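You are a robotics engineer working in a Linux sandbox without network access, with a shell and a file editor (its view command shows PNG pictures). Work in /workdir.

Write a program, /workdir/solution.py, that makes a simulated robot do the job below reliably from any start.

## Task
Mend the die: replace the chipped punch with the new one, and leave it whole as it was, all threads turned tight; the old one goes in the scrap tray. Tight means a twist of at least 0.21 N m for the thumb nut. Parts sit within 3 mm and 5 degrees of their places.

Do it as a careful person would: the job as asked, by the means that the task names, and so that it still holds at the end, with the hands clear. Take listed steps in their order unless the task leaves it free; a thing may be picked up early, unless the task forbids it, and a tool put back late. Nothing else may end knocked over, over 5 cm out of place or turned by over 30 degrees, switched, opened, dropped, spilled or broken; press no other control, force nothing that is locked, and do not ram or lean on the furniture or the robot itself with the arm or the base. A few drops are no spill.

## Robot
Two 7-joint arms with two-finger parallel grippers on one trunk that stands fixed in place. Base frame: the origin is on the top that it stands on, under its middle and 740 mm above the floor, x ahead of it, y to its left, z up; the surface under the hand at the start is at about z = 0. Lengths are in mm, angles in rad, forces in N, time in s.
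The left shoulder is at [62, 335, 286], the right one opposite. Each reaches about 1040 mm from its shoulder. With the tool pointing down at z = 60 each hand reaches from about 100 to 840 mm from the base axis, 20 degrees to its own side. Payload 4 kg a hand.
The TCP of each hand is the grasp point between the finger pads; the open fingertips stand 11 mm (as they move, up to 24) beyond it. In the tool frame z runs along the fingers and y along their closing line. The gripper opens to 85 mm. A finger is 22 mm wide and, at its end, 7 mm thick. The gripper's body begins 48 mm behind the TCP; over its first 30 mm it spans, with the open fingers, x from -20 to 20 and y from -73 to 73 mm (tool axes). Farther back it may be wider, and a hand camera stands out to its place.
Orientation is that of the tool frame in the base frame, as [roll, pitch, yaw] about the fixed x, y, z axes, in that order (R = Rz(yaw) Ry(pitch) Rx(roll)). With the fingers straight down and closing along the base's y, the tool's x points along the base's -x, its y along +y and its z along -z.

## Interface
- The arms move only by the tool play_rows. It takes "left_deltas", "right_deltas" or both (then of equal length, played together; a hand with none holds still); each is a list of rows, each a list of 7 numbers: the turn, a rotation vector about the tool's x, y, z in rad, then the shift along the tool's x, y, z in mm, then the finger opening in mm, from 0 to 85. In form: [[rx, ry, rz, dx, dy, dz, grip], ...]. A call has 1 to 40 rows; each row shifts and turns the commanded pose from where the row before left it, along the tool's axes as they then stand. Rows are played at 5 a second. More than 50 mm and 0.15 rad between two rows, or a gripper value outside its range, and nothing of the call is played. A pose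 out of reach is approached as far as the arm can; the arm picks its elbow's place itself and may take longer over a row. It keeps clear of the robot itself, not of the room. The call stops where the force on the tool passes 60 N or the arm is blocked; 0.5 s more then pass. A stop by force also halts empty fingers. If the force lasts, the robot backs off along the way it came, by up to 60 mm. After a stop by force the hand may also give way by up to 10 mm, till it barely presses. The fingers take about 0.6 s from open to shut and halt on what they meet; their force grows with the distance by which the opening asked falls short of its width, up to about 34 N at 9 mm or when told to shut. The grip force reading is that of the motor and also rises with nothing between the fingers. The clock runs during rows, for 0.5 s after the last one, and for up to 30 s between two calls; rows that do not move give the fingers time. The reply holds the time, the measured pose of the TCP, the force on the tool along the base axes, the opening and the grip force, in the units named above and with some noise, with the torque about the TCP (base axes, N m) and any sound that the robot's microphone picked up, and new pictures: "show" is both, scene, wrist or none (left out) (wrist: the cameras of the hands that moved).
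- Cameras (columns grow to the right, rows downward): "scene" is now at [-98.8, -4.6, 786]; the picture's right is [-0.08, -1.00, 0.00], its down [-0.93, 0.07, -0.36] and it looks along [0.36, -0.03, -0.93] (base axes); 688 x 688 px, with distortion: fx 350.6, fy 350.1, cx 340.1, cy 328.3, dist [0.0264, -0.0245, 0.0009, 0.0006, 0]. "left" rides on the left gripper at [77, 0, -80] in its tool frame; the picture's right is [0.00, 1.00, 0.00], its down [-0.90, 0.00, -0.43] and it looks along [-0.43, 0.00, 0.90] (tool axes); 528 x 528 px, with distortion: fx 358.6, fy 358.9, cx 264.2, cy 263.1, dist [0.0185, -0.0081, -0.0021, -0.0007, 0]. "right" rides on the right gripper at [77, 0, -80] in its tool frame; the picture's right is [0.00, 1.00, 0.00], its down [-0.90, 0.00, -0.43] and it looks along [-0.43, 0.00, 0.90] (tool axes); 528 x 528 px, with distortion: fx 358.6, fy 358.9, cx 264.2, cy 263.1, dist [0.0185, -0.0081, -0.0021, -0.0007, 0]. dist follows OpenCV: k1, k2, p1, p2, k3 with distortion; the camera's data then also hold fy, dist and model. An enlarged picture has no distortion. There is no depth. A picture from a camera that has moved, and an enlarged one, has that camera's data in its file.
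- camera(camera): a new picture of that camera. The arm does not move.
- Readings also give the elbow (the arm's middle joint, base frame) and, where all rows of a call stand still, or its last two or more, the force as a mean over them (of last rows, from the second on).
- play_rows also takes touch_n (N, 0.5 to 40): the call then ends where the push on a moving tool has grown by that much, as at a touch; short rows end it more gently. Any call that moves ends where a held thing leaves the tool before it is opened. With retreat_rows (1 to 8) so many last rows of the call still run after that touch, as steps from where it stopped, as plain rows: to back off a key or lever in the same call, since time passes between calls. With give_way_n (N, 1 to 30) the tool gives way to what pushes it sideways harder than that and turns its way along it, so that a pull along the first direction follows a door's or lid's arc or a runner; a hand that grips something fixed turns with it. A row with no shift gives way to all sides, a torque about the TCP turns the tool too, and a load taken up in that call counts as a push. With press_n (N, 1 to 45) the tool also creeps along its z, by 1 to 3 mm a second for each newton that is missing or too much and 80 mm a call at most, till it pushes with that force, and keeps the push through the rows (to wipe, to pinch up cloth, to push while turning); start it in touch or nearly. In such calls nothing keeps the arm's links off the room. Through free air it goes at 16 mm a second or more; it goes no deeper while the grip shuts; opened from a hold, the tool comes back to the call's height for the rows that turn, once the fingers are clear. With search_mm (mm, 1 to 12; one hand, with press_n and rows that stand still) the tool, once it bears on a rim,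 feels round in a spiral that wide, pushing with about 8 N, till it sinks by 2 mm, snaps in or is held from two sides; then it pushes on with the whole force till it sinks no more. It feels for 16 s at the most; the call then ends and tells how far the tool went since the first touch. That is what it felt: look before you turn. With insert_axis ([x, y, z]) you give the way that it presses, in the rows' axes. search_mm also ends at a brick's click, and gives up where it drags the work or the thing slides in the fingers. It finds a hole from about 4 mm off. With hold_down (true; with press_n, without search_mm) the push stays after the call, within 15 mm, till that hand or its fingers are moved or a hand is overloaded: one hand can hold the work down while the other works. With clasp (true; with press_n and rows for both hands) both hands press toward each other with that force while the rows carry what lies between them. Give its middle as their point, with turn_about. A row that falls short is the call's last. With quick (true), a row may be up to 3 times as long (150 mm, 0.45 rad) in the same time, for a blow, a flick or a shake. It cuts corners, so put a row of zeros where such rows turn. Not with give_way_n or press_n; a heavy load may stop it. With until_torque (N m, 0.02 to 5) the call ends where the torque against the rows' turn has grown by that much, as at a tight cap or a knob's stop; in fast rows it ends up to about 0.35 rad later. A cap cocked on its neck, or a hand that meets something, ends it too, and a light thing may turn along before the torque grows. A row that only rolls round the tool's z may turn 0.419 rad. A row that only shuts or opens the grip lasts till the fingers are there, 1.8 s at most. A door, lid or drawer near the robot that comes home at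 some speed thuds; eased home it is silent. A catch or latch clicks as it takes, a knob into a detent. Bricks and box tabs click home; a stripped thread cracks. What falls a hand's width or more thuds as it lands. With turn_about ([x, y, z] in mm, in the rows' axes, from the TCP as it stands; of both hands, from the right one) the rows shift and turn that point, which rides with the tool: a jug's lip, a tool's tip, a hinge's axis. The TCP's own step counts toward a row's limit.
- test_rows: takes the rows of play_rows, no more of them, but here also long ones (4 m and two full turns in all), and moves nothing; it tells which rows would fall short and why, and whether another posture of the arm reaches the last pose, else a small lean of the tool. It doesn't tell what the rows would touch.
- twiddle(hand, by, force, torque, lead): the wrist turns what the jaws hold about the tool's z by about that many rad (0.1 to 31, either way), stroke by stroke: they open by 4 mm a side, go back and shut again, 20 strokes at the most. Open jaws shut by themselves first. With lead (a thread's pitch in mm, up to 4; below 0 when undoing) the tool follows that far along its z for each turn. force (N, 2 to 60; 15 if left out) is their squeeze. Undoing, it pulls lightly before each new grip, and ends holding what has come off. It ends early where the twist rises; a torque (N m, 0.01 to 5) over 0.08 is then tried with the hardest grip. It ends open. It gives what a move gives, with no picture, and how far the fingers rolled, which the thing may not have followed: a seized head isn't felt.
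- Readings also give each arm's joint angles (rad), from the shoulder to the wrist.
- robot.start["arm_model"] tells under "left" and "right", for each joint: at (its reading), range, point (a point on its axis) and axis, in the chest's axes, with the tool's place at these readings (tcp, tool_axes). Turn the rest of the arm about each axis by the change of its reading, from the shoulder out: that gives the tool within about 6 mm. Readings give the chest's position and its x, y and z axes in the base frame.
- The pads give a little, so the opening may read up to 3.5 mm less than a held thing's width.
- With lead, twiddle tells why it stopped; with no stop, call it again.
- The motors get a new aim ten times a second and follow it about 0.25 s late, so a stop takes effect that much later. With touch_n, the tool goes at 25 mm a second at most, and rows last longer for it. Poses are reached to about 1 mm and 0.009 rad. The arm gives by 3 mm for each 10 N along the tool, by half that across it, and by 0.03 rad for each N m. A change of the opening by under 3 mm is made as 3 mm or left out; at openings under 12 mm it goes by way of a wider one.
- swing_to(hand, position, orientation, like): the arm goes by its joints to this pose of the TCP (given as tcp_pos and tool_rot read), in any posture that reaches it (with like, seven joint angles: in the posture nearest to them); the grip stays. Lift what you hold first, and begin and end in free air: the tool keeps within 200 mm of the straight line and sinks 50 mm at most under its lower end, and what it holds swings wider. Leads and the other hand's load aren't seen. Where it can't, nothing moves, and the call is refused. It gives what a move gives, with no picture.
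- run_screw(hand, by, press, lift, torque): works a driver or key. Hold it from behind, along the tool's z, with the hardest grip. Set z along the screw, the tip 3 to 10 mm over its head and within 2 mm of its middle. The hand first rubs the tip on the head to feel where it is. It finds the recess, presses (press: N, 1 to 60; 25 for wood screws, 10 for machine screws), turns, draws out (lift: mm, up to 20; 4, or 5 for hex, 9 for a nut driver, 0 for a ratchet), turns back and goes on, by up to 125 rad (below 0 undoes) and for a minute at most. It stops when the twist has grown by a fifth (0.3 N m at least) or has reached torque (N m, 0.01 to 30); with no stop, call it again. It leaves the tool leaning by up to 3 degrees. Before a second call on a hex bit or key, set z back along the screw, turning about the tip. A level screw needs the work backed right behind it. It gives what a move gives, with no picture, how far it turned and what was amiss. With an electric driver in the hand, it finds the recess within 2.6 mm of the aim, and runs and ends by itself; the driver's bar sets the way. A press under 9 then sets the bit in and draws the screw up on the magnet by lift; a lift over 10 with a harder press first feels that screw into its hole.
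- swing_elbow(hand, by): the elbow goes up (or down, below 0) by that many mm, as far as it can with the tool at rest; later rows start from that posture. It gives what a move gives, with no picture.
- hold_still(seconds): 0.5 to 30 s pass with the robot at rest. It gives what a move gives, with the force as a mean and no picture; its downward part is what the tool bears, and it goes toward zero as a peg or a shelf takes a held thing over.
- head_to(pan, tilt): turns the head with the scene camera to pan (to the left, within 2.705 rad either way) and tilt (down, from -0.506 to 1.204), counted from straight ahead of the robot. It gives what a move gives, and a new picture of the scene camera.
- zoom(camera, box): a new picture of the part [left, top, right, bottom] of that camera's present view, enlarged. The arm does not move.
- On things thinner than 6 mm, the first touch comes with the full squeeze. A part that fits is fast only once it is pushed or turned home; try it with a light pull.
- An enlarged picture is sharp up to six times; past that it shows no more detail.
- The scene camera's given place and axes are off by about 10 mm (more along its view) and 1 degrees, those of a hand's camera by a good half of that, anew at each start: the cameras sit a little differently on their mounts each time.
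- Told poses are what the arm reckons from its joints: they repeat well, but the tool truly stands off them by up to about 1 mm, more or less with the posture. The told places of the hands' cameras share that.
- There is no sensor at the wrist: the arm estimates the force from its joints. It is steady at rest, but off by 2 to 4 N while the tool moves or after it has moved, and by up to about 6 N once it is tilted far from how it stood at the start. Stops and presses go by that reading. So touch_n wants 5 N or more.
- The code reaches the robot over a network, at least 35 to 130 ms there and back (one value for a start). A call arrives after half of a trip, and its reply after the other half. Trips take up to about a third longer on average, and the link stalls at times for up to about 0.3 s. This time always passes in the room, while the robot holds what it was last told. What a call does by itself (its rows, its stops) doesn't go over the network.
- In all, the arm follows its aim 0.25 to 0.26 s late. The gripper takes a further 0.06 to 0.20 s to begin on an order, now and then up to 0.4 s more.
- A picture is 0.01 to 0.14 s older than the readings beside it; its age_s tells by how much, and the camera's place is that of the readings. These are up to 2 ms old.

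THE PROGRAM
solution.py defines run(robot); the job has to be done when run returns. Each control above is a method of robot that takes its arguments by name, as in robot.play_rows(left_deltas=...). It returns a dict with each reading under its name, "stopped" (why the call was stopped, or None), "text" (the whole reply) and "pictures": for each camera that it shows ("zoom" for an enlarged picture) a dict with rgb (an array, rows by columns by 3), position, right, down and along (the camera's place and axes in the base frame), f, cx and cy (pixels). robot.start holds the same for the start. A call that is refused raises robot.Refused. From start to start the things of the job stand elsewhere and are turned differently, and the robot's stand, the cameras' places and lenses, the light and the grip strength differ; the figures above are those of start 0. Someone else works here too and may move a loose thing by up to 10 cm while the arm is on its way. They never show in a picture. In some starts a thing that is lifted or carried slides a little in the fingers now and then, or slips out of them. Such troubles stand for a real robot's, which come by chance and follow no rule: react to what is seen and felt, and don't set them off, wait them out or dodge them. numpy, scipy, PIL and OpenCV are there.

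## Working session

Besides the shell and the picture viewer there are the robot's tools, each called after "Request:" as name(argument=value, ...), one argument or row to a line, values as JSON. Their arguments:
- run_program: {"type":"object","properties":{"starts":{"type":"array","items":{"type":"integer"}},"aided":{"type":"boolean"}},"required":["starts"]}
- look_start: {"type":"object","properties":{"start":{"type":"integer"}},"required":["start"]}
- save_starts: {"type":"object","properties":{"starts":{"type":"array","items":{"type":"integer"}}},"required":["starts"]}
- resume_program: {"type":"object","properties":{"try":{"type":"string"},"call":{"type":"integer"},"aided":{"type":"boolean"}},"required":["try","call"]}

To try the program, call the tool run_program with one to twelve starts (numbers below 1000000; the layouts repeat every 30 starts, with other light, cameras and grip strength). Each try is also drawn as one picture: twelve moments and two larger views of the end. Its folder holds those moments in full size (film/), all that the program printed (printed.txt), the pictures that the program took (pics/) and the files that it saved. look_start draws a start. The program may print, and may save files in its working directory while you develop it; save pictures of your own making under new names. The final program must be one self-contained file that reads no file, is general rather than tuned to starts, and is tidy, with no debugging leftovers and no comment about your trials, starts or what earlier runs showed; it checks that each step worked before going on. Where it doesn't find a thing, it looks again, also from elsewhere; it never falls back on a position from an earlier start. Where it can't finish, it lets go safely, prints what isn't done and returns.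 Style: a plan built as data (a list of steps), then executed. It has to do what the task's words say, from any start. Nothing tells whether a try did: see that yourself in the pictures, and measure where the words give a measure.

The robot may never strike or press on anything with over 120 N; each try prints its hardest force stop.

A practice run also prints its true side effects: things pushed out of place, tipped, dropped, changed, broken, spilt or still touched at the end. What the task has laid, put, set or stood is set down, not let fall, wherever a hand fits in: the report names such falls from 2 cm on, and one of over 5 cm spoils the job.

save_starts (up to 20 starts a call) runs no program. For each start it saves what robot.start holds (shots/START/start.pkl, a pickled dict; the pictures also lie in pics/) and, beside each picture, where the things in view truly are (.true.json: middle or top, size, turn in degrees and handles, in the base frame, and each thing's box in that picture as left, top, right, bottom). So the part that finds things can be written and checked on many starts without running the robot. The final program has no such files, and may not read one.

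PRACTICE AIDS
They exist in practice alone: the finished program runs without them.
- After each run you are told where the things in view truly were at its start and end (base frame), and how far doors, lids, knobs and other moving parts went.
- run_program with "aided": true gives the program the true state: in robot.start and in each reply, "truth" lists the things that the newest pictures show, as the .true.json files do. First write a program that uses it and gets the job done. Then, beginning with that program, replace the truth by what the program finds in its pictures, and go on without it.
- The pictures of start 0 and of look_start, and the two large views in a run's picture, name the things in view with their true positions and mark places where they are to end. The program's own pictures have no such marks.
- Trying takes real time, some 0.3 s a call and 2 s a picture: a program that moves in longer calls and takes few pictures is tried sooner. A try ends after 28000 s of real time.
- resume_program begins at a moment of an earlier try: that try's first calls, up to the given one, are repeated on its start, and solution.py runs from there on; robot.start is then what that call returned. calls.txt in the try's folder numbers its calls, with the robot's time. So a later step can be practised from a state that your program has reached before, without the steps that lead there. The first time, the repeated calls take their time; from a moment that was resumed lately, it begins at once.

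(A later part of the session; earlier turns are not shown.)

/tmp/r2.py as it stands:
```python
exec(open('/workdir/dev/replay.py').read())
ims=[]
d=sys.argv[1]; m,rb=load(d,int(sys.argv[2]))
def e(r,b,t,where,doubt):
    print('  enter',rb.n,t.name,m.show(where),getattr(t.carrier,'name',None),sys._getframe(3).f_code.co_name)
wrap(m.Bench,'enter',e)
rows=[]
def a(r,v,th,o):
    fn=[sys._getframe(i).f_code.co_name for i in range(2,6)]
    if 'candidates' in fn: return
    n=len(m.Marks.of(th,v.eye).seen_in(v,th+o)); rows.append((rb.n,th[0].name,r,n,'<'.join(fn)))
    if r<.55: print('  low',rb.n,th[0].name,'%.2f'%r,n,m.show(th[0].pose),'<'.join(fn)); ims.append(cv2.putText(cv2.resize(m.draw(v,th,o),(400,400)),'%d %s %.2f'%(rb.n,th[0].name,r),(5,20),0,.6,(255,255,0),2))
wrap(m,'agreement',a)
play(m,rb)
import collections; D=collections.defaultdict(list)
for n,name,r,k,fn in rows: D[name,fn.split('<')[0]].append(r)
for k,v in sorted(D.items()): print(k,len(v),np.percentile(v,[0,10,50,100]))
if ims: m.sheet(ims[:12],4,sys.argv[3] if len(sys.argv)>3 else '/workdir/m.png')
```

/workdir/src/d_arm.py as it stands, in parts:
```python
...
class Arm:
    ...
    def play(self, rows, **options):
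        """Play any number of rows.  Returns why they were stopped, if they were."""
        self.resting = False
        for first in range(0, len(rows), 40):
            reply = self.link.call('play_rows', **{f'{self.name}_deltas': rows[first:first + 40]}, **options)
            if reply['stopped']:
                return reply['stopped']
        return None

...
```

View /workdir/m2.png

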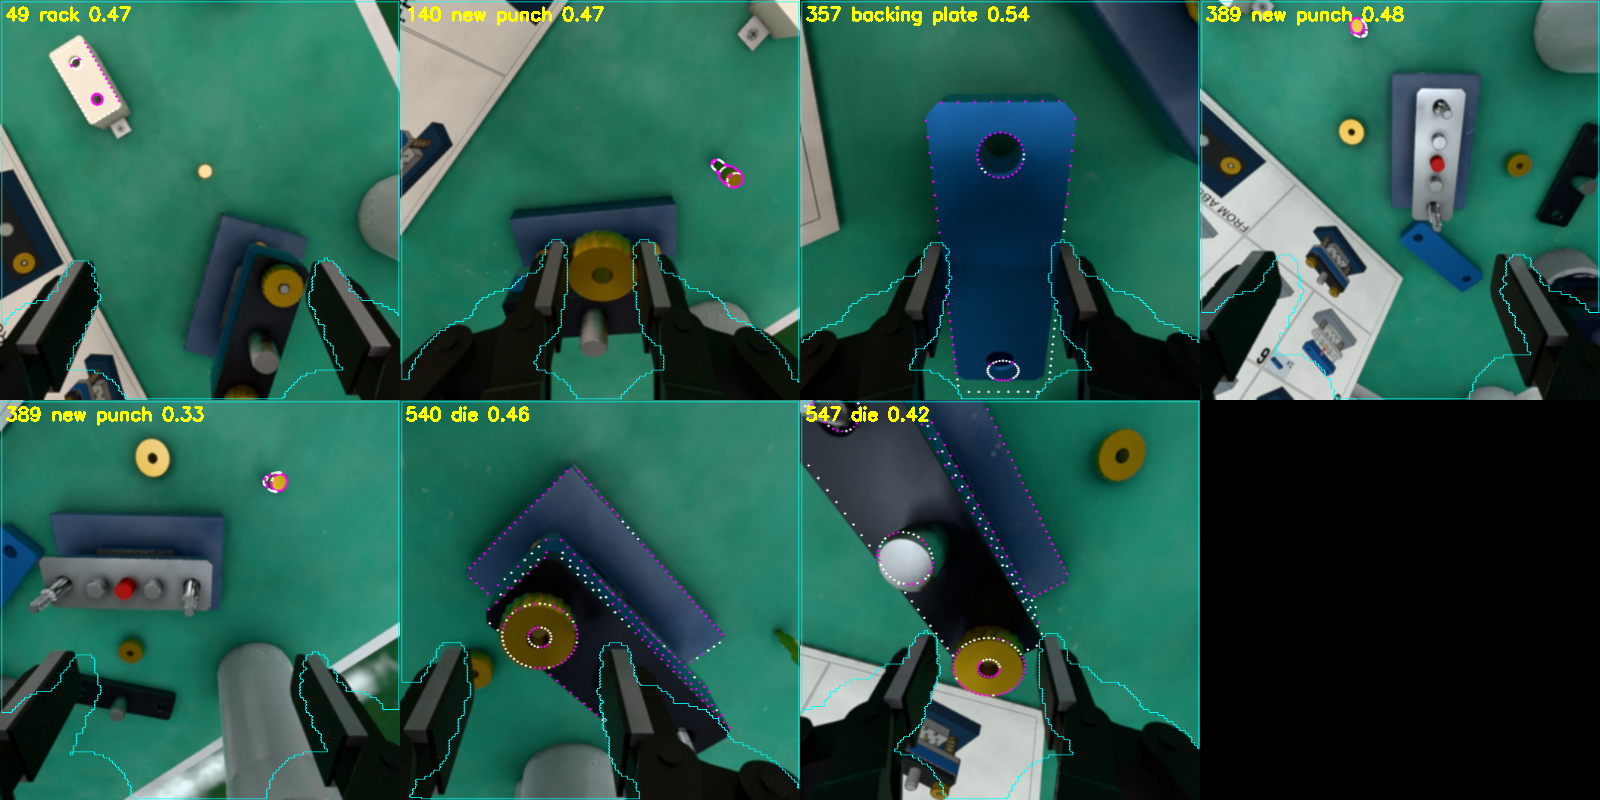

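```bash
cd /workdir; python3 /tmp/r2.py runs/012_start0 2000 /workdir/m3.png | cut -c1-170 | grep -v "^\[" | tail -75
```

```text
  enter 2 die  199.51   18.46  -0.00 yaw   39.90 tilt 0.00 None overlook
  enter 2 leaflet  475.58  -40.15 132.50 yaw -105.86 tilt 63.03 None overlook
  enter 2 scrap tray  115.55 -160.19  -0.00 yaw  -17.75 tilt 0.00 None overlook
  enter 2 rack  215.51 -244.80   0.00 yaw   88.35 tilt 0.00 None overlook
  enter 11 die  199.65   18.45   0.00 yaw   39.78 tilt 0.00 None overlook
  enter 11 leaflet  475.83  -40.26 132.50 yaw -105.95 tilt 63.03 None overlook
  enter 11 scrap tray  115.52 -160.18   0.00 yaw  -17.68 tilt 0.00 None overlook
  enter 11 rack  215.60 -244.80   0.00 yaw   88.71 tilt 0.00 None overlook
  low 37 die 0.50 408  196.58   17.67   0.00 yaw   36.95 tilt 0.00 match<confirm<take_stock<perform
  enter 37 leaflet  480.50  -44.60 132.50 yaw -105.95 tilt 63.03 None overlook
  enter 49 new punch  227.60 -113.68  -0.00 yaw    0.00 tilt 0.00 None perform
  low 55 scrap tray 0.50 92  124.50 -163.96  -0.00 yaw  -17.16 tilt 0.00 match<confirm<refresh<inspect
  low 55 new punch 0.49 80  230.19 -116.18  -0.00 yaw   -0.00 tilt 0.00 match<confirm<refresh<inspect
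  low 314 new punch 0.54 109  228.66 -114.89  -0.00 yaw   -0.00 tilt 0.00 match<confirm<refresh<look_below
  low 350 scrap tray 0.50 92  121.37 -167.27  -0.00 yaw  -17.31 tilt 0.00 match<confirm<refresh<calibrate
  low 478 die 0.44 127  200.78   13.18  -0.00 yaw   38.99 tilt 0.00 match<confirm<locate<look_below
  enter 493 die  173.73    9.67   0.00 yaw   74.95 tilt 0.00 None bring
  low 496 die 0.17 24  174.20    6.53  -0.00 yaw   71.96 tilt 0.00 match<confirm<locate<inspect
  enter 497 die  149.59   -7.89   0.00 yaw   74.87 tilt 0.00 None locate
  low 503 die 0.07 112  150.48  -13.17   0.00 yaw   75.33 tilt 0.00 match<confirm<locate<look_below
  enter 504 die  201.59   12.50  -0.00 yaw   39.19 tilt 0.00 None locate
  low 511 die 0.43 127  200.55   13.14  -0.00 yaw   39.10 tilt 0.00 match<confirm<locate<look_below
  enter 546 die  201.08   12.60   0.00 yaw   39.21 tilt 0.00 None bring
  low 570 die 0.45 128  200.71   13.23   0.00 yaw   39.12 tilt 0.00 match<confirm<locate<look_below
  enter 585 die  172.44    2.50   0.00 yaw   74.90 tilt 0.00 None bring
  low 588 die 0.22 23  176.21    0.48  -0.00 yaw   75.23 tilt 0.00 match<confirm<locate<inspect
  enter 589 die  148.95  -10.96   0.00 yaw   74.90 tilt 0.00 None locate
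  low 595 die 0.13 127  150.74  -12.11   0.00 yaw   74.68 tilt 0.00 match<confirm<locate<look_below
  enter 596 die  201.61   12.37   0.00 yaw   39.20 tilt 0.00 None locate
  low 603 die 0.45 128  200.72   13.05   0.00 yaw   38.96 tilt 0.00 match<confirm<locate<look_below
  low 654 die 0.52 192  201.56   13.01  -0.00 yaw   39.57 tilt 0.00 match<confirm<locate<lower
  low 669 die 0.53 200  201.50   13.03  -0.00 yaw   39.44 tilt 0.00 match<confirm<locate<lower
  low 674 die 0.53 198  201.45   13.00  -0.00 yaw   39.41 tilt 0.00 match<confirm<locate<lower
  low 682 die 0.48 279  201.76   13.27  -0.00 yaw   39.55 tilt 0.00 match<confirm<locate<measure
  low 695 die 0.54 303  201.08   13.19  -0.00 yaw   39.20 tilt 0.00 match<confirm<locate<measure
  low 704 die 0.50 228  202.63   11.75  -0.00 yaw   39.45 tilt 0.00 match<confirm<locate<measure
  low 747 die 0.34 237  201.25   13.64   0.00 yaw   39.49 tilt 0.00 match<confirm<locate<measure
  enter 756 die  200.51   12.91   0.00 yaw   37.28 tilt 0.00 None bring
  low 767 die 0.49 307  201.01   13.24   0.00 yaw   39.19 tilt 0.00 match<confirm<locate<measure
  low 895 die 0.51 188  199.53   13.05   0.00 yaw   39.60 tilt 0.00 match<confirm<locate<lower
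  low 901 die 0.50 189  199.73   13.05   0.00 yaw   39.54 tilt 0.00 match<confirm<locate<lower
  low 909 die 0.52 187  199.66   12.93   0.00 yaw   39.62 tilt 0.00 match<confirm<locate<lower
  low 991 die 0.52 234  199.60   13.41   0.00 yaw   39.56 tilt 0.00 match<confirm<locate<measure
  low 1063 die 0.53 255  199.65   13.79   0.00 yaw   39.46 tilt 0.00 match<confirm<locate<measure
('backing plate', 'check_hold') 6 [0.85 0.86 0.88 1.  ]
('backing plate', 'match') 4 [0.85 0.86 0.89 1.  ]
('backing plate', 'measure') 3 [0.99 0.99 1.   1.  ]
('chipped punch', 'check_hold') 3 [0.62 0.64 0.7  0.75]
('chipped punch', 'match') 1 [0.92 0.92 0.92 0.92]
('chipped punch', 'measure') 2 [0.97 0.97 0.97 0.97]
('die', '') 8 [0.7  0.71 0.82 0.89]
('die', 'match') 96 [0.07 0.48 0.68 1.  ]
('first nut', 'check_hold') 9 [0.96 0.96 0.98 1.  ]
('first nut', 'match') 11 [0.99 1.   1.   1.  ]
('first nut', 'measure') 21 [0.59 0.94 0.99 1.  ]
('new punch', 'check_hold') 3 [0.75 0.77 0.86 0.88]
('new punch', 'match') 11 [0.49 0.54 0.69 0.84]
('new punch', 'measure') 1 [0.84 0.84 0.84 0.84]
('rack', 'match') 4 [0.73 0.76 0.87 0.96]
('scrap tray', 'match') 8 [0.5  0.5  0.72 0.93]
('second nut', 'check_hold') 9 [0.97 0.97 0.98 1.  ]
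('second nut', 'match') 13 [0.97 1.   1.   1.  ]
('second nut', 'measure') 23 [0.84 0.91 0.97 1.  ]
('shank plate', 'check_hold') 17 [0.59 0.65 0.71 0.9 ]
('shank plate', 'match') 11 [0.7  0.78 0.86 0.98]
('shank plate', 'measure') 3 [0.71 0.73 0.8  0.82]
```

View /workdir/m3.png

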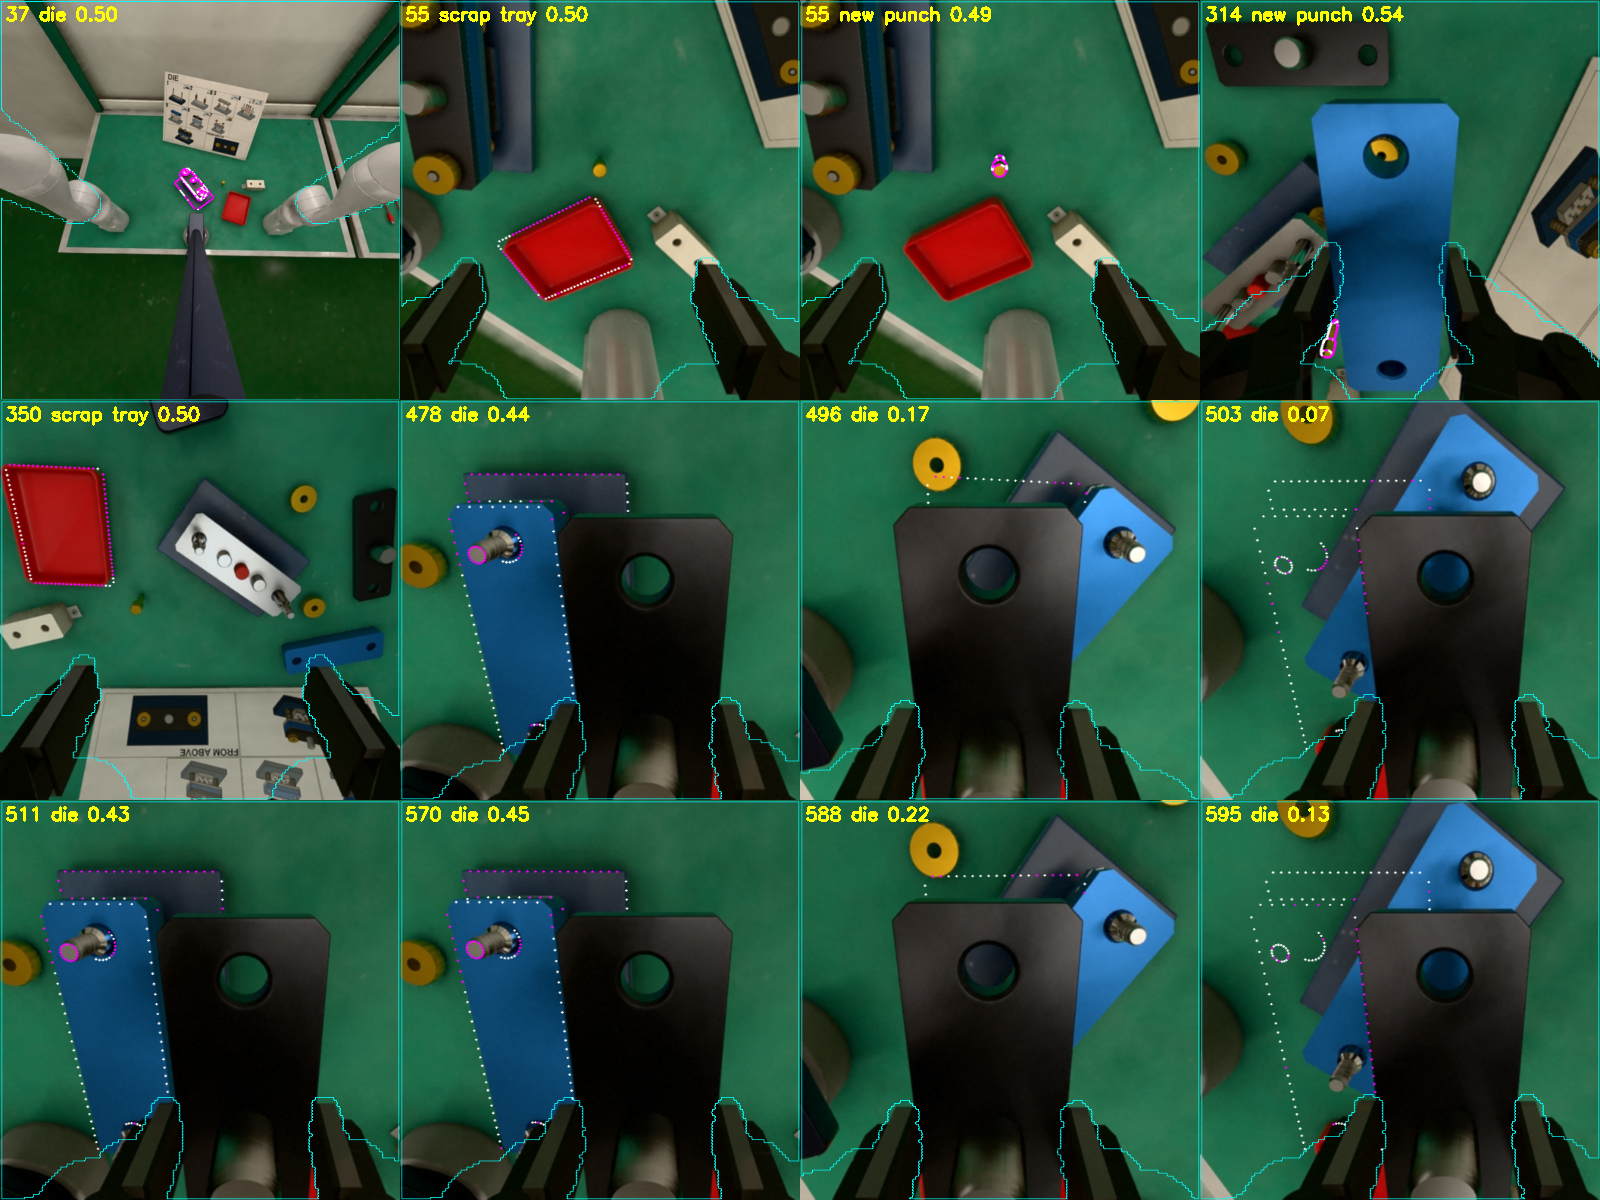

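```bash
cd /workdir; grep -v "zoom\|test_rows\|<align" runs/012_start0/log.txt | awk '$1>=605 && $1<=862' | sed 's/play_rows //; s/rot \[[^,]*,[^,]*,/rot[/; s/the force on the tool changed by as much as was asked/TOUCH/' | cut -c1-210 | head -130
```

```text
607 t920.7 R1413 [play<approach<lower<put] r [200.9, 14.0, 145.1] rot[ 0.69] F [0.2, -1.2, -3.9] tz 0.22 gap 43.9 gf 34.0  
610 t925.9 R1420 [play<feel<lower<put] r [200.6, 14.2, 118.8] rot[ 0.68] F [1.9, 0.8, -5.3] tz 0.22 gap 43.9 gf 33.3 stopped in row 17 (right hand): TOUCH; the commanded pose now lies on the row's line, as far 
611 t927.8 R1423 [play<follow<move<lower] r [200.5, 15.0, 146.0] rot[ 0.68] F [1.6, 0.5, -6.1] tz 0.29 gap 43.9 gf 33.6  
617 t936.1 R1432 [play<feel<lower<put] r [201.2, 13.6, 118.8] rot[ 0.68] F [1.3, 0.0, -5.5] tz 0.23 gap 43.9 gf 33.9 stopped in row 16 (right hand): TOUCH; the commanded pose now lies on the row's line, as far 
618 t937.9 R1433 [play<follow<move<lower] r [201.7, 14.7, 146.4] rot[ 0.68] F [2.3, -0.3, -6.1] tz 0.01 gap 43.9 gf 34.0  
622 t944.0 R1441 [play<feel<lower<put] r [201.3, 14.4, 119.1] rot[ 0.69] F [0.3, -0.6, -4.9] tz 0.12 gap 43.9 gf 33.7 stopped in row 16 (right hand): TOUCH; the commanded pose now lies on the row's line, as far
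623 t945.9 R1444 [play<follow<move<lower] r [201.6, 15.1, 146.1] rot[ 0.69] F [2.2, -0.5, -7.4] tz 0.11 gap 43.9 gf 33.9  
628 t953.8 R1458 [play<feel<lower<put] r [200.8, 13.2, 113.0] rot[ 0.69] F [1.5, -0.2, -2.6] tz 0.21 gap 43.9 gf 33.4 stopped in row 19 (right hand): TOUCH; the commanded pose now lies on the row's line, as far
629 t954.8 R1462 [play<open<put<bring] r [200.9, 13.3, 113.1] rot[ 0.69] F [1.0, -0.2, -0.5] tz 0.15 gap 56.8 gf 0.0  
630 t956.7 R1463 [play<follow<move<put] r [200.2, 13.1, 157.7] rot[ 0.69] F [1.8, 0.4, -1.0] tz 0.01 gap 56.8 gf 0.0  
633 t958.4 R1464 [play<open<hover<take] r [200.2, 13.3, 157.7] rot[ 0.69] F [1.7, 0.2, -1.0] tz 0.01 gap 42.8 gf 0.0  
634 t959.5 R1465 [play<follow<move<travel] r [200.2, 12.8, 170.0] rot[ 0.69] F [2.2, 0.2, -1.5] tz 0.12 gap 42.8 gf 0.1  
635 t963.3 R1467 swing_to [swing<travel<travel<hover] r [159.6, 101.9, 170.4] rot[ 1.83] F [2.3, -1.4, 0.0] tz -0.02 gap 42.8 gf 0.1  
638 t969.0 R1470 [play<approach<straddle<take] r [160.3, 101.0, 54.3] rot[ 1.84] F [1.0, -1.1, 0.0] tz 0.2 gap 42.8 gf 0.0  
641 t972.9 R1472 [play<feel<straddle<take] r [160.4, 99.6, 25.8] rot[ 1.84] F [1.6, -0.1, 0.7] tz 0.25 gap 42.8 gf 0.1  
642 t974.6 R1473 [play<shut<take<bring] r [160.4, 99.5, 25.8] rot[ 1.84] F [1.4, -0.1, 0.8] tz 0.25 gap 29.9 gf 33.9  
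643 t975.6 R1474 [play<shut<take<bring] r [160.4, 99.5, 25.8] rot[ 1.84] F [1.4, 0.0, 0.9] tz 0.25 gap 29.9 gf 33.7  
644 t977.7 R1475 [play<feel<draw<take] r [160.4, 99.7, 32.1] rot[ 1.84] F [3.1, 0.3, -2.7] tz 0.03 gap 29.9 gf 33.2  
645 t979.1 R1476 [play<feel<draw<take] r [160.4, 100.1, 42.4] rot[ 1.84] F [2.2, -0.7, -3.7] tz 0.25 gap 29.9 gf 33.5  
647 t981.2 R1478 [play<follow<move<travel] r [160.5, 100.1, 169.9] rot[ 1.84] F [1.7, 0.5, -2.9] tz -0.02 gap 29.9 gf 33.6  
648 t984.3 R1481 swing_to [swing<travel<travel<put] r [160.2, -20.4, 171.0] rot[ 0.97] F [1.9, 0.3, -0.5] tz 0.13 gap 29.9 gf 33.7  
652 t986.7 R1484 [play<approach<lower<put] r [161.4, -20.1, 144.8] rot[ 0.97] F [1.3, -0.4, 0.9] tz 0.37 gap 29.9 gf 33.9  
659 t993.1 R1492 [play<feel<lower<put] r [160.9, -20.3, 138.8] rot[ 0.98] F [2.0, -0.9, -0.2] tz 0.14 gap 29.9 gf 33.6 stopped in row 7 (right hand): TOUCH; the commanded pose now lies on the row's line, as far
660 t994.4 R1494 [play<follow<move<lower] r [160.9, -19.1, 145.4] rot[ 0.98] F [1.5, 0.6, -2.3] tz 0.01 gap 29.9 gf 33.7  
666 t999.8 R1501 [play<feel<lower<put] r [161.0, -19.6, 139.0] rot[ 0.97] F [1.0, -0.1, 0.4] tz 0.24 gap 29.9 gf 33.2 stopped in row 5 (right hand): TOUCH; the commanded pose now lies on the row's line, as far 
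667 t1001.0 R1504 [play<follow<move<lower] r [161.0, -19.4, 145.8] rot[ 0.97] F [0.8, -0.9, -2.2] tz 0.04 gap 29.9 gf 32.9  
671 t1004.0 R1509 [play<feel<lower<put] r [161.2, -18.2, 139.8] rot[ 0.97] F [1.5, -0.2, 0.4] tz 0.15 gap 29.9 gf 33.1 stopped in row 5 (right hand): TOUCH; the commanded pose now lies on the row's line, as far
672 t1005.1 R1511 [play<follow<move<lower] r [161.2, -18.9, 145.3] rot[ 0.97] F [0.5, 0.2, -2.7] tz 0.18 gap 29.9 gf 34.0  
679 t1012.3 R1521 [play<feel<lower<put] r [160.5, -21.0, 131.2] rot[ 0.97] F [1.0, -0.4, 0.7] tz 0.17 gap 29.9 gf 33.1 stopped in row 9 (right hand): TOUCH; the commanded pose now lies on the row's line, as far
680 t1013.3 R1524 [play<open<put<bring] r [160.4, -20.3, 131.0] rot[ 0.97] F [1.1, -0.3, 0.2] tz 0.12 gap 42.8 gf 0.0  
681 t1015.1 R1525 [play<follow<move<put] r [160.4, -20.5, 176.3] rot[ 0.97] F [2.2, 0.4, -1.9] tz -0.03 gap 43.2 gf 0.1  
684 t1018.2 R1527 swing_to [swing<travel<travel<rest] r [350.3, -154.0, 221.9] rot[ 0.34] F [1.0, 0.6, 0.2] tz -0.04 gap 42.8 gf 0.1  
685 t1020.8 R1528 swing_to [swing<travel<travel<rest] r [401.7, -386.4, 271.1] rot[ -0.3] F [0.7, 1.0, -2.1] tz 0.16 gap 43.2 gf 0.1  
686 t1023.4 R1530 swing_to [swing<travel<travel<rest] r [281.5, -594.2, 322.4] rot[ -0.94] F [2.2, 0.2, -1.5] tz 0.16 gap 42.8 gf 0.1  
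687 t1025.9 R1531 swing_to [swing<travel<travel<rest] r [56.4, -664.5, 376.2] rot[ -1.57] F [2.6, -0.2, -1.6] tz 0.35 gap 42.8 gf 0.1  
689 t1027.2 R1532 [play<open<hover<reach_nut] l [61.7, 594.5, 375.5] rot[ 1.57] F [-1.0, 0.9, 0.3] tz 0.01 gap 42.8 gf 0.1  
690 t1030.0 R1533 swing_to [swing<travel<travel<hover] l [259.3, 556.8, 327.0] rot[ 0.85] F [-1.3, 0.3, -0.1] tz -0.03 gap 42.8 gf 0.1  
691 t1033.0 R1534 swing_to [swing<travel<travel<hover] l [387.4, 375.4, 276.1] rot[ 0.13] F [-0.8, 0.8, 1.4] tz -0.11 gap 42.8 gf 0.1  
692 t1035.5 R1535 swing_to [swing<travel<travel<hover] l [355.5, 138.3, 223.4] rot[ -0.59] F [-1.3, 0.4, 0.1] tz 0.12 gap 42.8 gf 0.0  
693 t1038.2 R1537 swing_to [swing<travel<travel<hover] l [162.0, -20.1, 170.1] rot[ -1.31] F [-0.4, 0.5, -0.2] tz -0.07 gap 42.8 gf 0.2  
697 t1039.7 R1539 [play<approach<straddle<reach_nut] l [160.6, -19.3, 161.3] rot[ -1.31] F [0.1, 1.5, -0.7] tz 0.13 gap 42.8 gf 0.0  
701 t1043.8 R1542 [play<feel<straddle<reach_nut] l [160.6, -19.6, 131.8] rot[ -1.31] F [-0.3, 0.9, 0.6] tz 0.01 gap 42.8 gf 0.0  
703 t1048.4 R1544 [play<roll<wind_up<screw_down] l [160.4, -20.0, 131.3] rot[ 2.19] F [-0.9, 0.9, -0.3] tz 0.2 gap 42.8 gf 0.0  
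709 t1052.3 R1547 [play<twist<screw_down<put_on] l [163.2, -21.0, 131.7] rot[ 2.19] F [-1.0, 1.3, -0.2] tz -0.07 gap 42.8 gf 0.0  
710 t1053.8 R1552 [play<shut<screw_down<put_on] l [163.3, -21.3, 131.9] rot[ 2.19] F [-1.3, 0.9, -0.1] tz -0.07 gap 29.7 gf 33.5  
711 t1054.8 R1556 [play<shut<screw_down<put_on] l [163.3, -21.3, 131.9] rot[ 2.19] F [-1.2, 0.9, 0.0] tz -0.06 gap 29.7 gf 34.1  
712 t1062.3 R1591 [play<roll<screw_down<put_on] l [163.6, -20.8, 130.7] rot[ 2.48] F [0.3, 1.3, 0.2] tz -0.06 gap 29.7 gf 33.4  
713 t1063.5 R1596 [play<twist<screw_down<put_on] l [163.6, -20.8, 130.7] rot[ 2.48] F [0.0, 0.6, 0.3] tz -0.06 gap 29.7 gf 33.8  
714 t1064.6 R1599 [play<open<screw_down<put_on] l [163.6, -20.8, 130.7] rot[ 2.48] F [-0.2, 0.3, 0.2] tz -0.03 gap 43.7 gf 0.1  
715 t1065.8 R1599 [play<twist<screw_down<put_on] l [163.6, -20.8, 130.7] rot[ 2.48] F [-0.1, 0.3, 0.2] tz -0.04 gap 43.7 gf 0.1  
717 t1073.2 R1604 [play<roll<wind_up<screw_down] l [163.3, -20.9, 130.7] rot[ 2.39] F [-0.4, -0.4, -0.2] tz 0.0 gap 43.7 gf 0.1  
724 t1078.2 R1607 [play<twist<screw_down<put_on] l [163.4, -20.6, 130.7] rot[ 2.39] F [-1.3, 1.1, -0.8] tz -0.07 gap 43.7 gf 0.0  
725 t1079.4 R1611 [play<shut<screw_down<put_on] l [163.7, -20.3, 130.8] rot[ 2.39] F [-0.6, 2.3, -0.4] tz -0.12 gap 29.7 gf 33.4  
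726 t1080.5 R1615 [play<shut<screw_down<put_on] l [163.7, -20.3, 130.8] rot[ 2.39] F [-0.2, 2.5, -0.5] tz -0.11 gap 29.7 gf 33.9  
727 t1092.3 R1671 [play<roll<screw_down<put_on] l [163.8, -20.1, 129.7] rot[ 2.68] F [-0.6, 3.3, 1.1] tz 0.08 gap 29.7 gf 33.7  
728 t1093.5 R1676 [play<twist<screw_down<put_on] l [163.8, -20.1, 129.7] rot[ 2.68] F [-0.6, 3.3, 1.1] tz 0.08 gap 29.7 gf 33.6  
729 t1094.6 R1679 [play<open<screw_down<put_on] l [163.1, -20.8, 128.9] rot[ 2.68] F [-1.3, 0.6, -0.9] tz 0.03 gap 42.8 gf 0.1  
730 t1095.8 R1679 [play<twist<screw_down<put_on] l [163.1, -20.8, 129.1] rot[ 2.68] F [-1.3, 0.6, -0.9] tz 0.05 gap 42.8 gf 0.0  
732 t1103.0 R1684 [play<roll<wind_up<screw_down] l [163.0, -20.6, 129.6] rot[ 2.49] F [-0.3, -0.5, -1.3] tz -0.04 gap 42.8 gf 0.0  
738 t1107.0 R1687 [play<twist<screw_down<put_on] l [163.1, -19.9, 129.6] rot[ 2.5] F [-0.6, 0.4, 0.2] tz 0.0 gap 42.8 gf 0.0  
739 t1108.7 R1692 [play<shut<screw_down<put_on] l [163.1, -20.0, 129.6] rot[ 2.5] F [-0.4, 0.5, 0.5] tz 0.05 gap 29.9 gf 33.6  
740 t1109.7 R1696 [play<shut<screw_down<put_on] l [163.1, -20.0, 129.6] rot[ 2.5] F [-0.4, 0.4, 0.5] tz 0.04 gap 29.9 gf 33.8  
741 t1116.7 R1730 [play<roll<screw_down<put_on] l [163.4, -20.2, 128.5] rot[ 2.78] F [-1.7, 0.4, 1.1] tz 0.12 gap 29.9 gf 33.5  
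742 t1117.9 R1735 [play<twist<screw_down<put_on] l [163.4, -20.2, 128.5] rot[ 2.78] F [-1.4, 0.0, 1.0] tz 0.1 gap 29.9 gf 33.7  
743 t1119.0 R1738 [play<open<screw_down<put_on] l [163.3, -20.2, 128.4] rot[ 2.78] F [-1.5, -0.1, 1.0] tz 0.13 gap 42.8 gf 0.1  
744 t1120.2 R1738 [play<twist<screw_down<put_on] l [163.4, -20.2, 128.5] rot[ 2.78] F [-1.4, -0.1, 0.9] tz 0.12 gap 42.8 gf 0.0  
746 t1127.4 R1742 [play<roll<wind_up<screw_down] l [163.4, -20.6, 128.5] rot[ 2.59] F [-1.0, 0.4, -0.4] tz -0.06 gap 42.8 gf 0.1  
749 t1131.3 R1747 [play<feel<recover] l [163.2, -19.7, 175.1] rot[ 2.59] F [-1.5, 0.8, 0.0] tz -0.37 gap 42.8 gf 0.1  
750 t1134.1 R1748 swing_to [swing<travel<travel<rest] l [299.1, 94.4, 181.6] rot[ 2.41] F [-0.9, 0.1, 0.8] tz -0.16 gap 42.8 gf 0.1  
751 t1136.8 R1750 swing_to [swing<travel<travel<rest] l [366.0, 251.9, 215.0] rot[ 2.2] F [-0.1, 1.2, 0.6] tz -0.2 gap 42.8 gf 0.0  
752 t1139.7 R1752 swing_to [swing<travel<travel<rest] l [343.3, 425.1, 262.9] rot[ 1.99] F [-0.7, 0.0, -0.8] tz -0.23 gap 42.8 gf 0.0  
753 t1142.3 R1753 swing_to [swing<travel<travel<rest] l [227.2, 557.8, 317.9] rot[ 1.74] F [-0.6, 0.2, 0.5] tz -0.15 gap 42.8 gf 0.1  
754 t1145.0 R1755 swing_to [swing<travel<travel<rest] l [61.7, 595.2, 375.9] rot[ 1.57] F [-0.2, 1.2, -0.5] tz -0.1 gap 42.8 gf 0.1  
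757 t1148.9 R1758 swing_to [swing<travel<travel<look_at] l [248.7, 561.0, 331.8] rot[ 0.92] F [-1.4, 0.5, 1.6] tz 0.0 gap 42.8 gf 0.0  
758 t1151.8 R1760 swing_to [swing<travel<travel<look_at] l [377.8, 396.7, 285.3] rot[ 0.26] F [-1.2, 0.5, -0.6] tz -0.02 gap 42.8 gf 0.1  
759 t1154.3 R1762 swing_to [swing<travel<travel<look_at] l [366.6, 173.0, 237.5] rot[ -0.39] F [-1.4, 0.2, 1.0] tz -0.11 gap 42.8 gf 0.1  
760 t1156.8 R1763 swing_to [swing<travel<travel<look_at] l [205.3, 3.8, 189.5] rot[ -1.04] F [-0.2, 0.3, 0.1] tz 0.07 gap 42.8 gf 0.0  
764 t1158.3 R1765 [play<open<hover<reach_nut] l [205.8, 4.0, 189.7] rot[ -1.04] F [-0.2, 0.2, 0.1] tz 0.08 gap 42.8 gf 0.1  
765 t1159.5 R1766 swing_to [swing<travel<travel<hover] l [161.5, -19.0, 170.4] rot[ -1.31] F [-0.3, 0.4, 0.1] tz -0.05 gap 42.8 gf 0.0  
769 t1161.3 R1768 [play<approach<straddle<reach_nut] l [160.3, -19.3, 156.9] rot[ -1.3] F [-0.4, 1.0, 0.3] tz -0.01 gap 42.8 gf 0.1  
776 t1168.5 R1774 [play<feel<straddle<reach_nut] l [160.1, -19.5, 128.2] rot[ -1.31] F [0.0, 0.8, -0.1] tz -0.07 gap 42.8 gf 0.0  
778 t1173.3 R1777 [play<roll<wind_up<screw_down] l [160.1, -19.6, 128.2] rot[ 2.3] F [-1.5, 0.7, -0.3] tz -0.18 gap 42.8 gf 0.0  
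783 t1176.1 R1780 [play<twist<screw_down<put_on] l [163.5, -20.4, 128.1] rot[ 2.3] F [-1.2, 0.4, -0.5] tz 0.12 gap 42.8 gf 0.0  
784 t1177.8 R1786 [play<shut<screw_down<put_on] l [163.4, -20.5, 128.2] rot[ 2.3] F [-1.6, 0.1, -0.2] tz 0.07 gap 29.9 gf 34.4  
785 t1179.0 R1791 [play<shut<screw_down<put_on] l [163.4, -20.5, 128.2] rot[ 2.3] F [-1.7, 0.0, -0.2] tz 0.06 gap 29.9 gf 33.5  
786 t1186.1 R1827 [play<roll<screw_down<put_on] l [163.4, -20.4, 127.2] rot[ 2.57] F [-2.5, 3.7, 0.2] tz -0.01 gap 29.9 gf 33.7  
787 t1187.3 R1832 [play<twist<screw_down<put_on] l [163.4, -20.4, 127.2] rot[ 2.57] F [-2.5, 3.7, 0.3] tz -0.01 gap 29.9 gf 34.1  
788 t1188.5 R1835 [play<open<screw_down<put_on] l [163.4, -20.5, 127.2] rot[ 2.57] F [-1.3, 1.3, 0.1] tz -0.17 gap 42.8 gf 0.0  
789 t1189.7 R1836 [play<twist<screw_down<put_on] l [163.4, -20.4, 127.2] rot[ 2.57] F [-1.4, 1.3, 0.1] tz -0.16 gap 42.8 gf 0.0  
791 t1196.9 R1840 [play<roll<wind_up<screw_down] l [163.9, -20.5, 126.9] rot[ 2.4] F [-0.3, 0.3, 0.6] tz -0.11 gap 42.8 gf 0.1  
798 t1201.8 R1844 [play<twist<screw_down<put_on] l [162.6, -21.1, 127.2] rot[ 2.4] F [-1.4, 0.9, 0.0] tz 0.0 gap 42.8 gf 0.0  
799 t1203.5 R1851 [play<shut<screw_down<put_on] l [163.2, -20.2, 127.5] rot[ 2.4] F [0.4, 3.3, -0.1] tz -0.19 gap 29.2 gf 33.9  
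800 t1204.6 R1856 [play<shut<screw_down<put_on] l [163.2, -20.2, 127.5] rot[ 2.4] F [0.5, 3.3, -0.1] tz -0.21 gap 29.2 gf 34.0  
801 t1217.2 R1918 [play<roll<screw_down<put_on] l [163.1, -20.2, 126.6] rot[ 2.68] F [1.2, 3.1, -0.6] tz 0.01 gap 28.8 gf 33.6  
802 t1218.4 R1923 [play<twist<screw_down<put_on] l [163.1, -20.2, 126.6] rot[ 2.68] F [1.2, 3.1, -0.6] tz 0.01 gap 28.8 gf 33.4  
803 t1219.5 R1926 [play<open<screw_down<put_on] l [162.2, -21.3, 126.2] rot[ 2.68] F [-0.4, 0.2, -0.7] tz -0.19 gap 43.2 gf 0.1  
804 t1220.8 R1926 [play<twist<screw_down<put_on] l [162.2, -21.2, 126.2] rot[ 2.68] F [-0.4, 0.3, -0.7] tz -0.21 gap 43.2 gf 0.1  
806 t1228.0 R1930 [play<roll<wind_up<screw_down] l [162.7, -20.8, 126.2] rot[ 2.49] F [-0.1, 0.6, 0.4] tz 0.02 gap 43.2 gf 0.0  
812 t1231.8 R1933 [play<twist<screw_down<put_on] l [163.2, -20.3, 125.7] rot[ 2.5] F [-1.7, 1.0, 0.3] tz 0.07 gap 43.2 gf 0.0  
813 t1233.1 R1936 [play<shut<screw_down<put_on] l [163.4, -20.1, 126.0] rot[ 2.5] F [-0.8, 2.2, 0.4] tz -0.11 gap 29.7 gf 34.2  
814 t1234.1 R1941 [play<shut<screw_down<put_on] l [163.4, -20.1, 126.0] rot[ 2.5] F [-0.4, 2.6, 0.4] tz -0.09 gap 29.7 gf 33.6  
815 t1244.3 R1989 [play<roll<screw_down<put_on] l [163.3, -20.2, 125.0] rot[ 2.78] F [-2.8, -0.8, -0.3] tz -0.12 gap 29.7 gf 34.0  
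816 t1245.6 R1994 [play<twist<screw_down<put_on] l [163.3, -20.2, 125.0] rot[ 2.78] F [-2.9, -1.2, -0.3] tz -0.13 gap 29.7 gf 33.8  
817 t1246.6 R1998 [play<roll<screw_down<put_on] l [163.2, -20.3, 125.0] rot[ 2.71] F [-2.0, -0.5, -0.5] tz 0.02 gap 29.7 gf 33.8  
818 t1247.8 R2003 [play<twist<screw_down<put_on] l [163.2, -20.3, 125.0] rot[ 2.71] F [-1.8, -0.4, -0.7] tz 0.02 gap 29.7 gf 34.2  
819 t1248.8 R2008 [play<roll<screw_down<put_on] l [163.2, -20.4, 125.0] rot[ 2.64] F [-1.1, 0.0, -1.1] tz 0.03 gap 29.7 gf 33.4  
820 t1250.1 R2013 [play<twist<screw_down<put_on] l [163.2, -20.3, 125.0] rot[ 2.64] F [-1.3, 0.0, -1.3] tz 0.03 gap 29.7 gf 33.9  
821 t1251.1 R2017 [play<roll<screw_down<put_on] l [163.1, -20.4, 125.0] rot[ 2.57] F [-2.0, 0.2, 0.6] tz 0.0 gap 29.7 gf 33.9  
822 t1252.3 R2022 [play<twist<screw_down<put_on] l [163.1, -20.4, 125.0] rot[ 2.57] F [-1.8, 0.2, 0.4] tz -0.01 gap 29.7 gf 33.7  
823 t1253.4 R2026 [play<roll<screw_down<put_on] l [163.1, -20.5, 125.0] rot[ 2.5] F [-0.2, 0.1, -0.4] tz 0.06 gap 29.7 gf 33.8  
824 t1254.6 R2031 [play<twist<screw_down<put_on] l [163.1, -20.5, 125.0] rot[ 2.5] F [-0.2, 0.1, -0.5] tz 0.05 gap 29.7 gf 33.9  
825 t1255.6 R2036 [play<roll<screw_down<put_on] l [163.0, -20.5, 125.0] rot[ 2.43] F [0.5, 0.4, 0.2] tz 0.17 gap 29.7 gf 33.7  
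826 t1256.9 R2041 [play<twist<screw_down<put_on] l [163.0, -20.5, 125.0] rot[ 2.43] F [0.5, 0.4, 0.3] tz 0.16 gap 29.7 gf 33.8  
827 t1257.9 R2045 [play<roll<screw_down<put_on] l [162.9, -20.5, 125.0] rot[ 2.36] F [-0.5, 0.8, 0.2] tz 0.04 gap 29.7 gf 33.4  
828 t1259.2 R2050 [play<twist<screw_down<put_on] l [163.0, -20.6, 125.0] rot[ 2.35] F [-1.0, 0.2, 0.1] tz 0.09 gap 29.7 gf 33.4  
829 t1260.2 R2055 [play<roll<screw_down<put_on] l [162.9, -20.6, 124.9] rot[ 2.29] F [-1.7, -0.1, -0.4] tz 0.09 gap 29.7 gf 34.1  
830 t1261.4 R2060 [play<twist<screw_down<put_on] l [162.9, -20.6, 124.9] rot[ 2.29] F [-1.4, 0.0, -0.4] tz 0.08 gap 29.7 gf 33.8  
831 t1262.5 R2062 [play<open<screw_down<put_on] l [163.0, -20.6, 124.9] rot[ 2.29] F [-1.7, 0.6, -0.8] tz -0.11 gap 42.8 gf 0.1  
832 t1263.7 R2063 [play<twist<screw_down<put_on] l [163.0, -20.6, 124.9] rot[ 2.29] F [-1.7, 0.5, -0.7] tz -0.1 gap 42.8 gf 0.0  
834 t1271.3 R2067 [play<roll<wind_up<screw_down] l [163.0, -20.2, 124.6] rot[ 2.51] F [-0.5, -0.9, -0.2] tz 0.01 gap 42.8 gf 0.0  
841 t1276.3 R2071 [play<twist<screw_down<put_on] l [163.2, -20.1, 124.9] rot[ 2.51] F [-0.5, -0.1, -0.3] tz -0.02 gap 42.8 gf 0.1  
842 t1277.5 R2074 [play<shut<screw_down<put_on] l [163.2, -20.1, 124.9] rot[ 2.51] F [-0.5, -0.1, -0.1] tz -0.02 gap 29.2 gf 33.3  
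843 t1278.6 R2079 [play<shut<screw_down<put_on] l [163.2, -20.1, 124.9] rot[ 2.5] F [-0.4, -0.1, -0.3] tz -0.05 gap 29.2 gf 33.8  
844 t1281.0 R2091 [play<roll<screw_down<put_on] l [162.4, -19.9, 124.6] rot[ 1.09] F [-1.5, 0.8, 0.2] tz -0.17 gap 28.8 gf 33.9 stopped in row 8 (left hand): the torque grew by the amount asked; the commanded p
845 t1282.3 R2096 [play<twist<screw_down<put_on] l [162.4, -20.0, 124.7] rot[ 1.1] F [-1.4, 1.6, 1.9] tz -0.07 gap 28.8 gf 33.9  
846 t1283.3 R2100 [play<roll<screw_down<put_on] l [162.4, -19.9, 124.6] rot[ 1.04] F [-2.3, -0.6, 0.3] tz 0.34 gap 29.2 gf 33.8  
847 t1284.5 R2105 [play<twist<screw_down<put_on] l [162.4, -19.9, 124.6] rot[ 1.03] F [-2.7, 0.4, 2.8] tz 0.08 gap 29.2 gf 34.3  
848 t1285.6 R2109 [play<roll<screw_down<put_on] l [162.4, -19.8, 124.6] rot[ 0.98] F [-2.6, 0.3, 0.5] tz 0.44 gap 29.2 gf 33.3  
849 t1286.8 R2115 [play<twist<screw_down<put_on] l [162.4, -19.8, 124.6] rot[ 0.97] F [-2.7, 0.8, 2.2] tz 0.24 gap 29.2 gf 34.0  
850 t1287.8 R2120 [play<roll<screw_down<put_on] l [162.4, -19.7, 124.6] rot[ 0.91] F [-2.7, 1.3, 0.8] tz 0.39 gap 29.2 gf 33.9  
```

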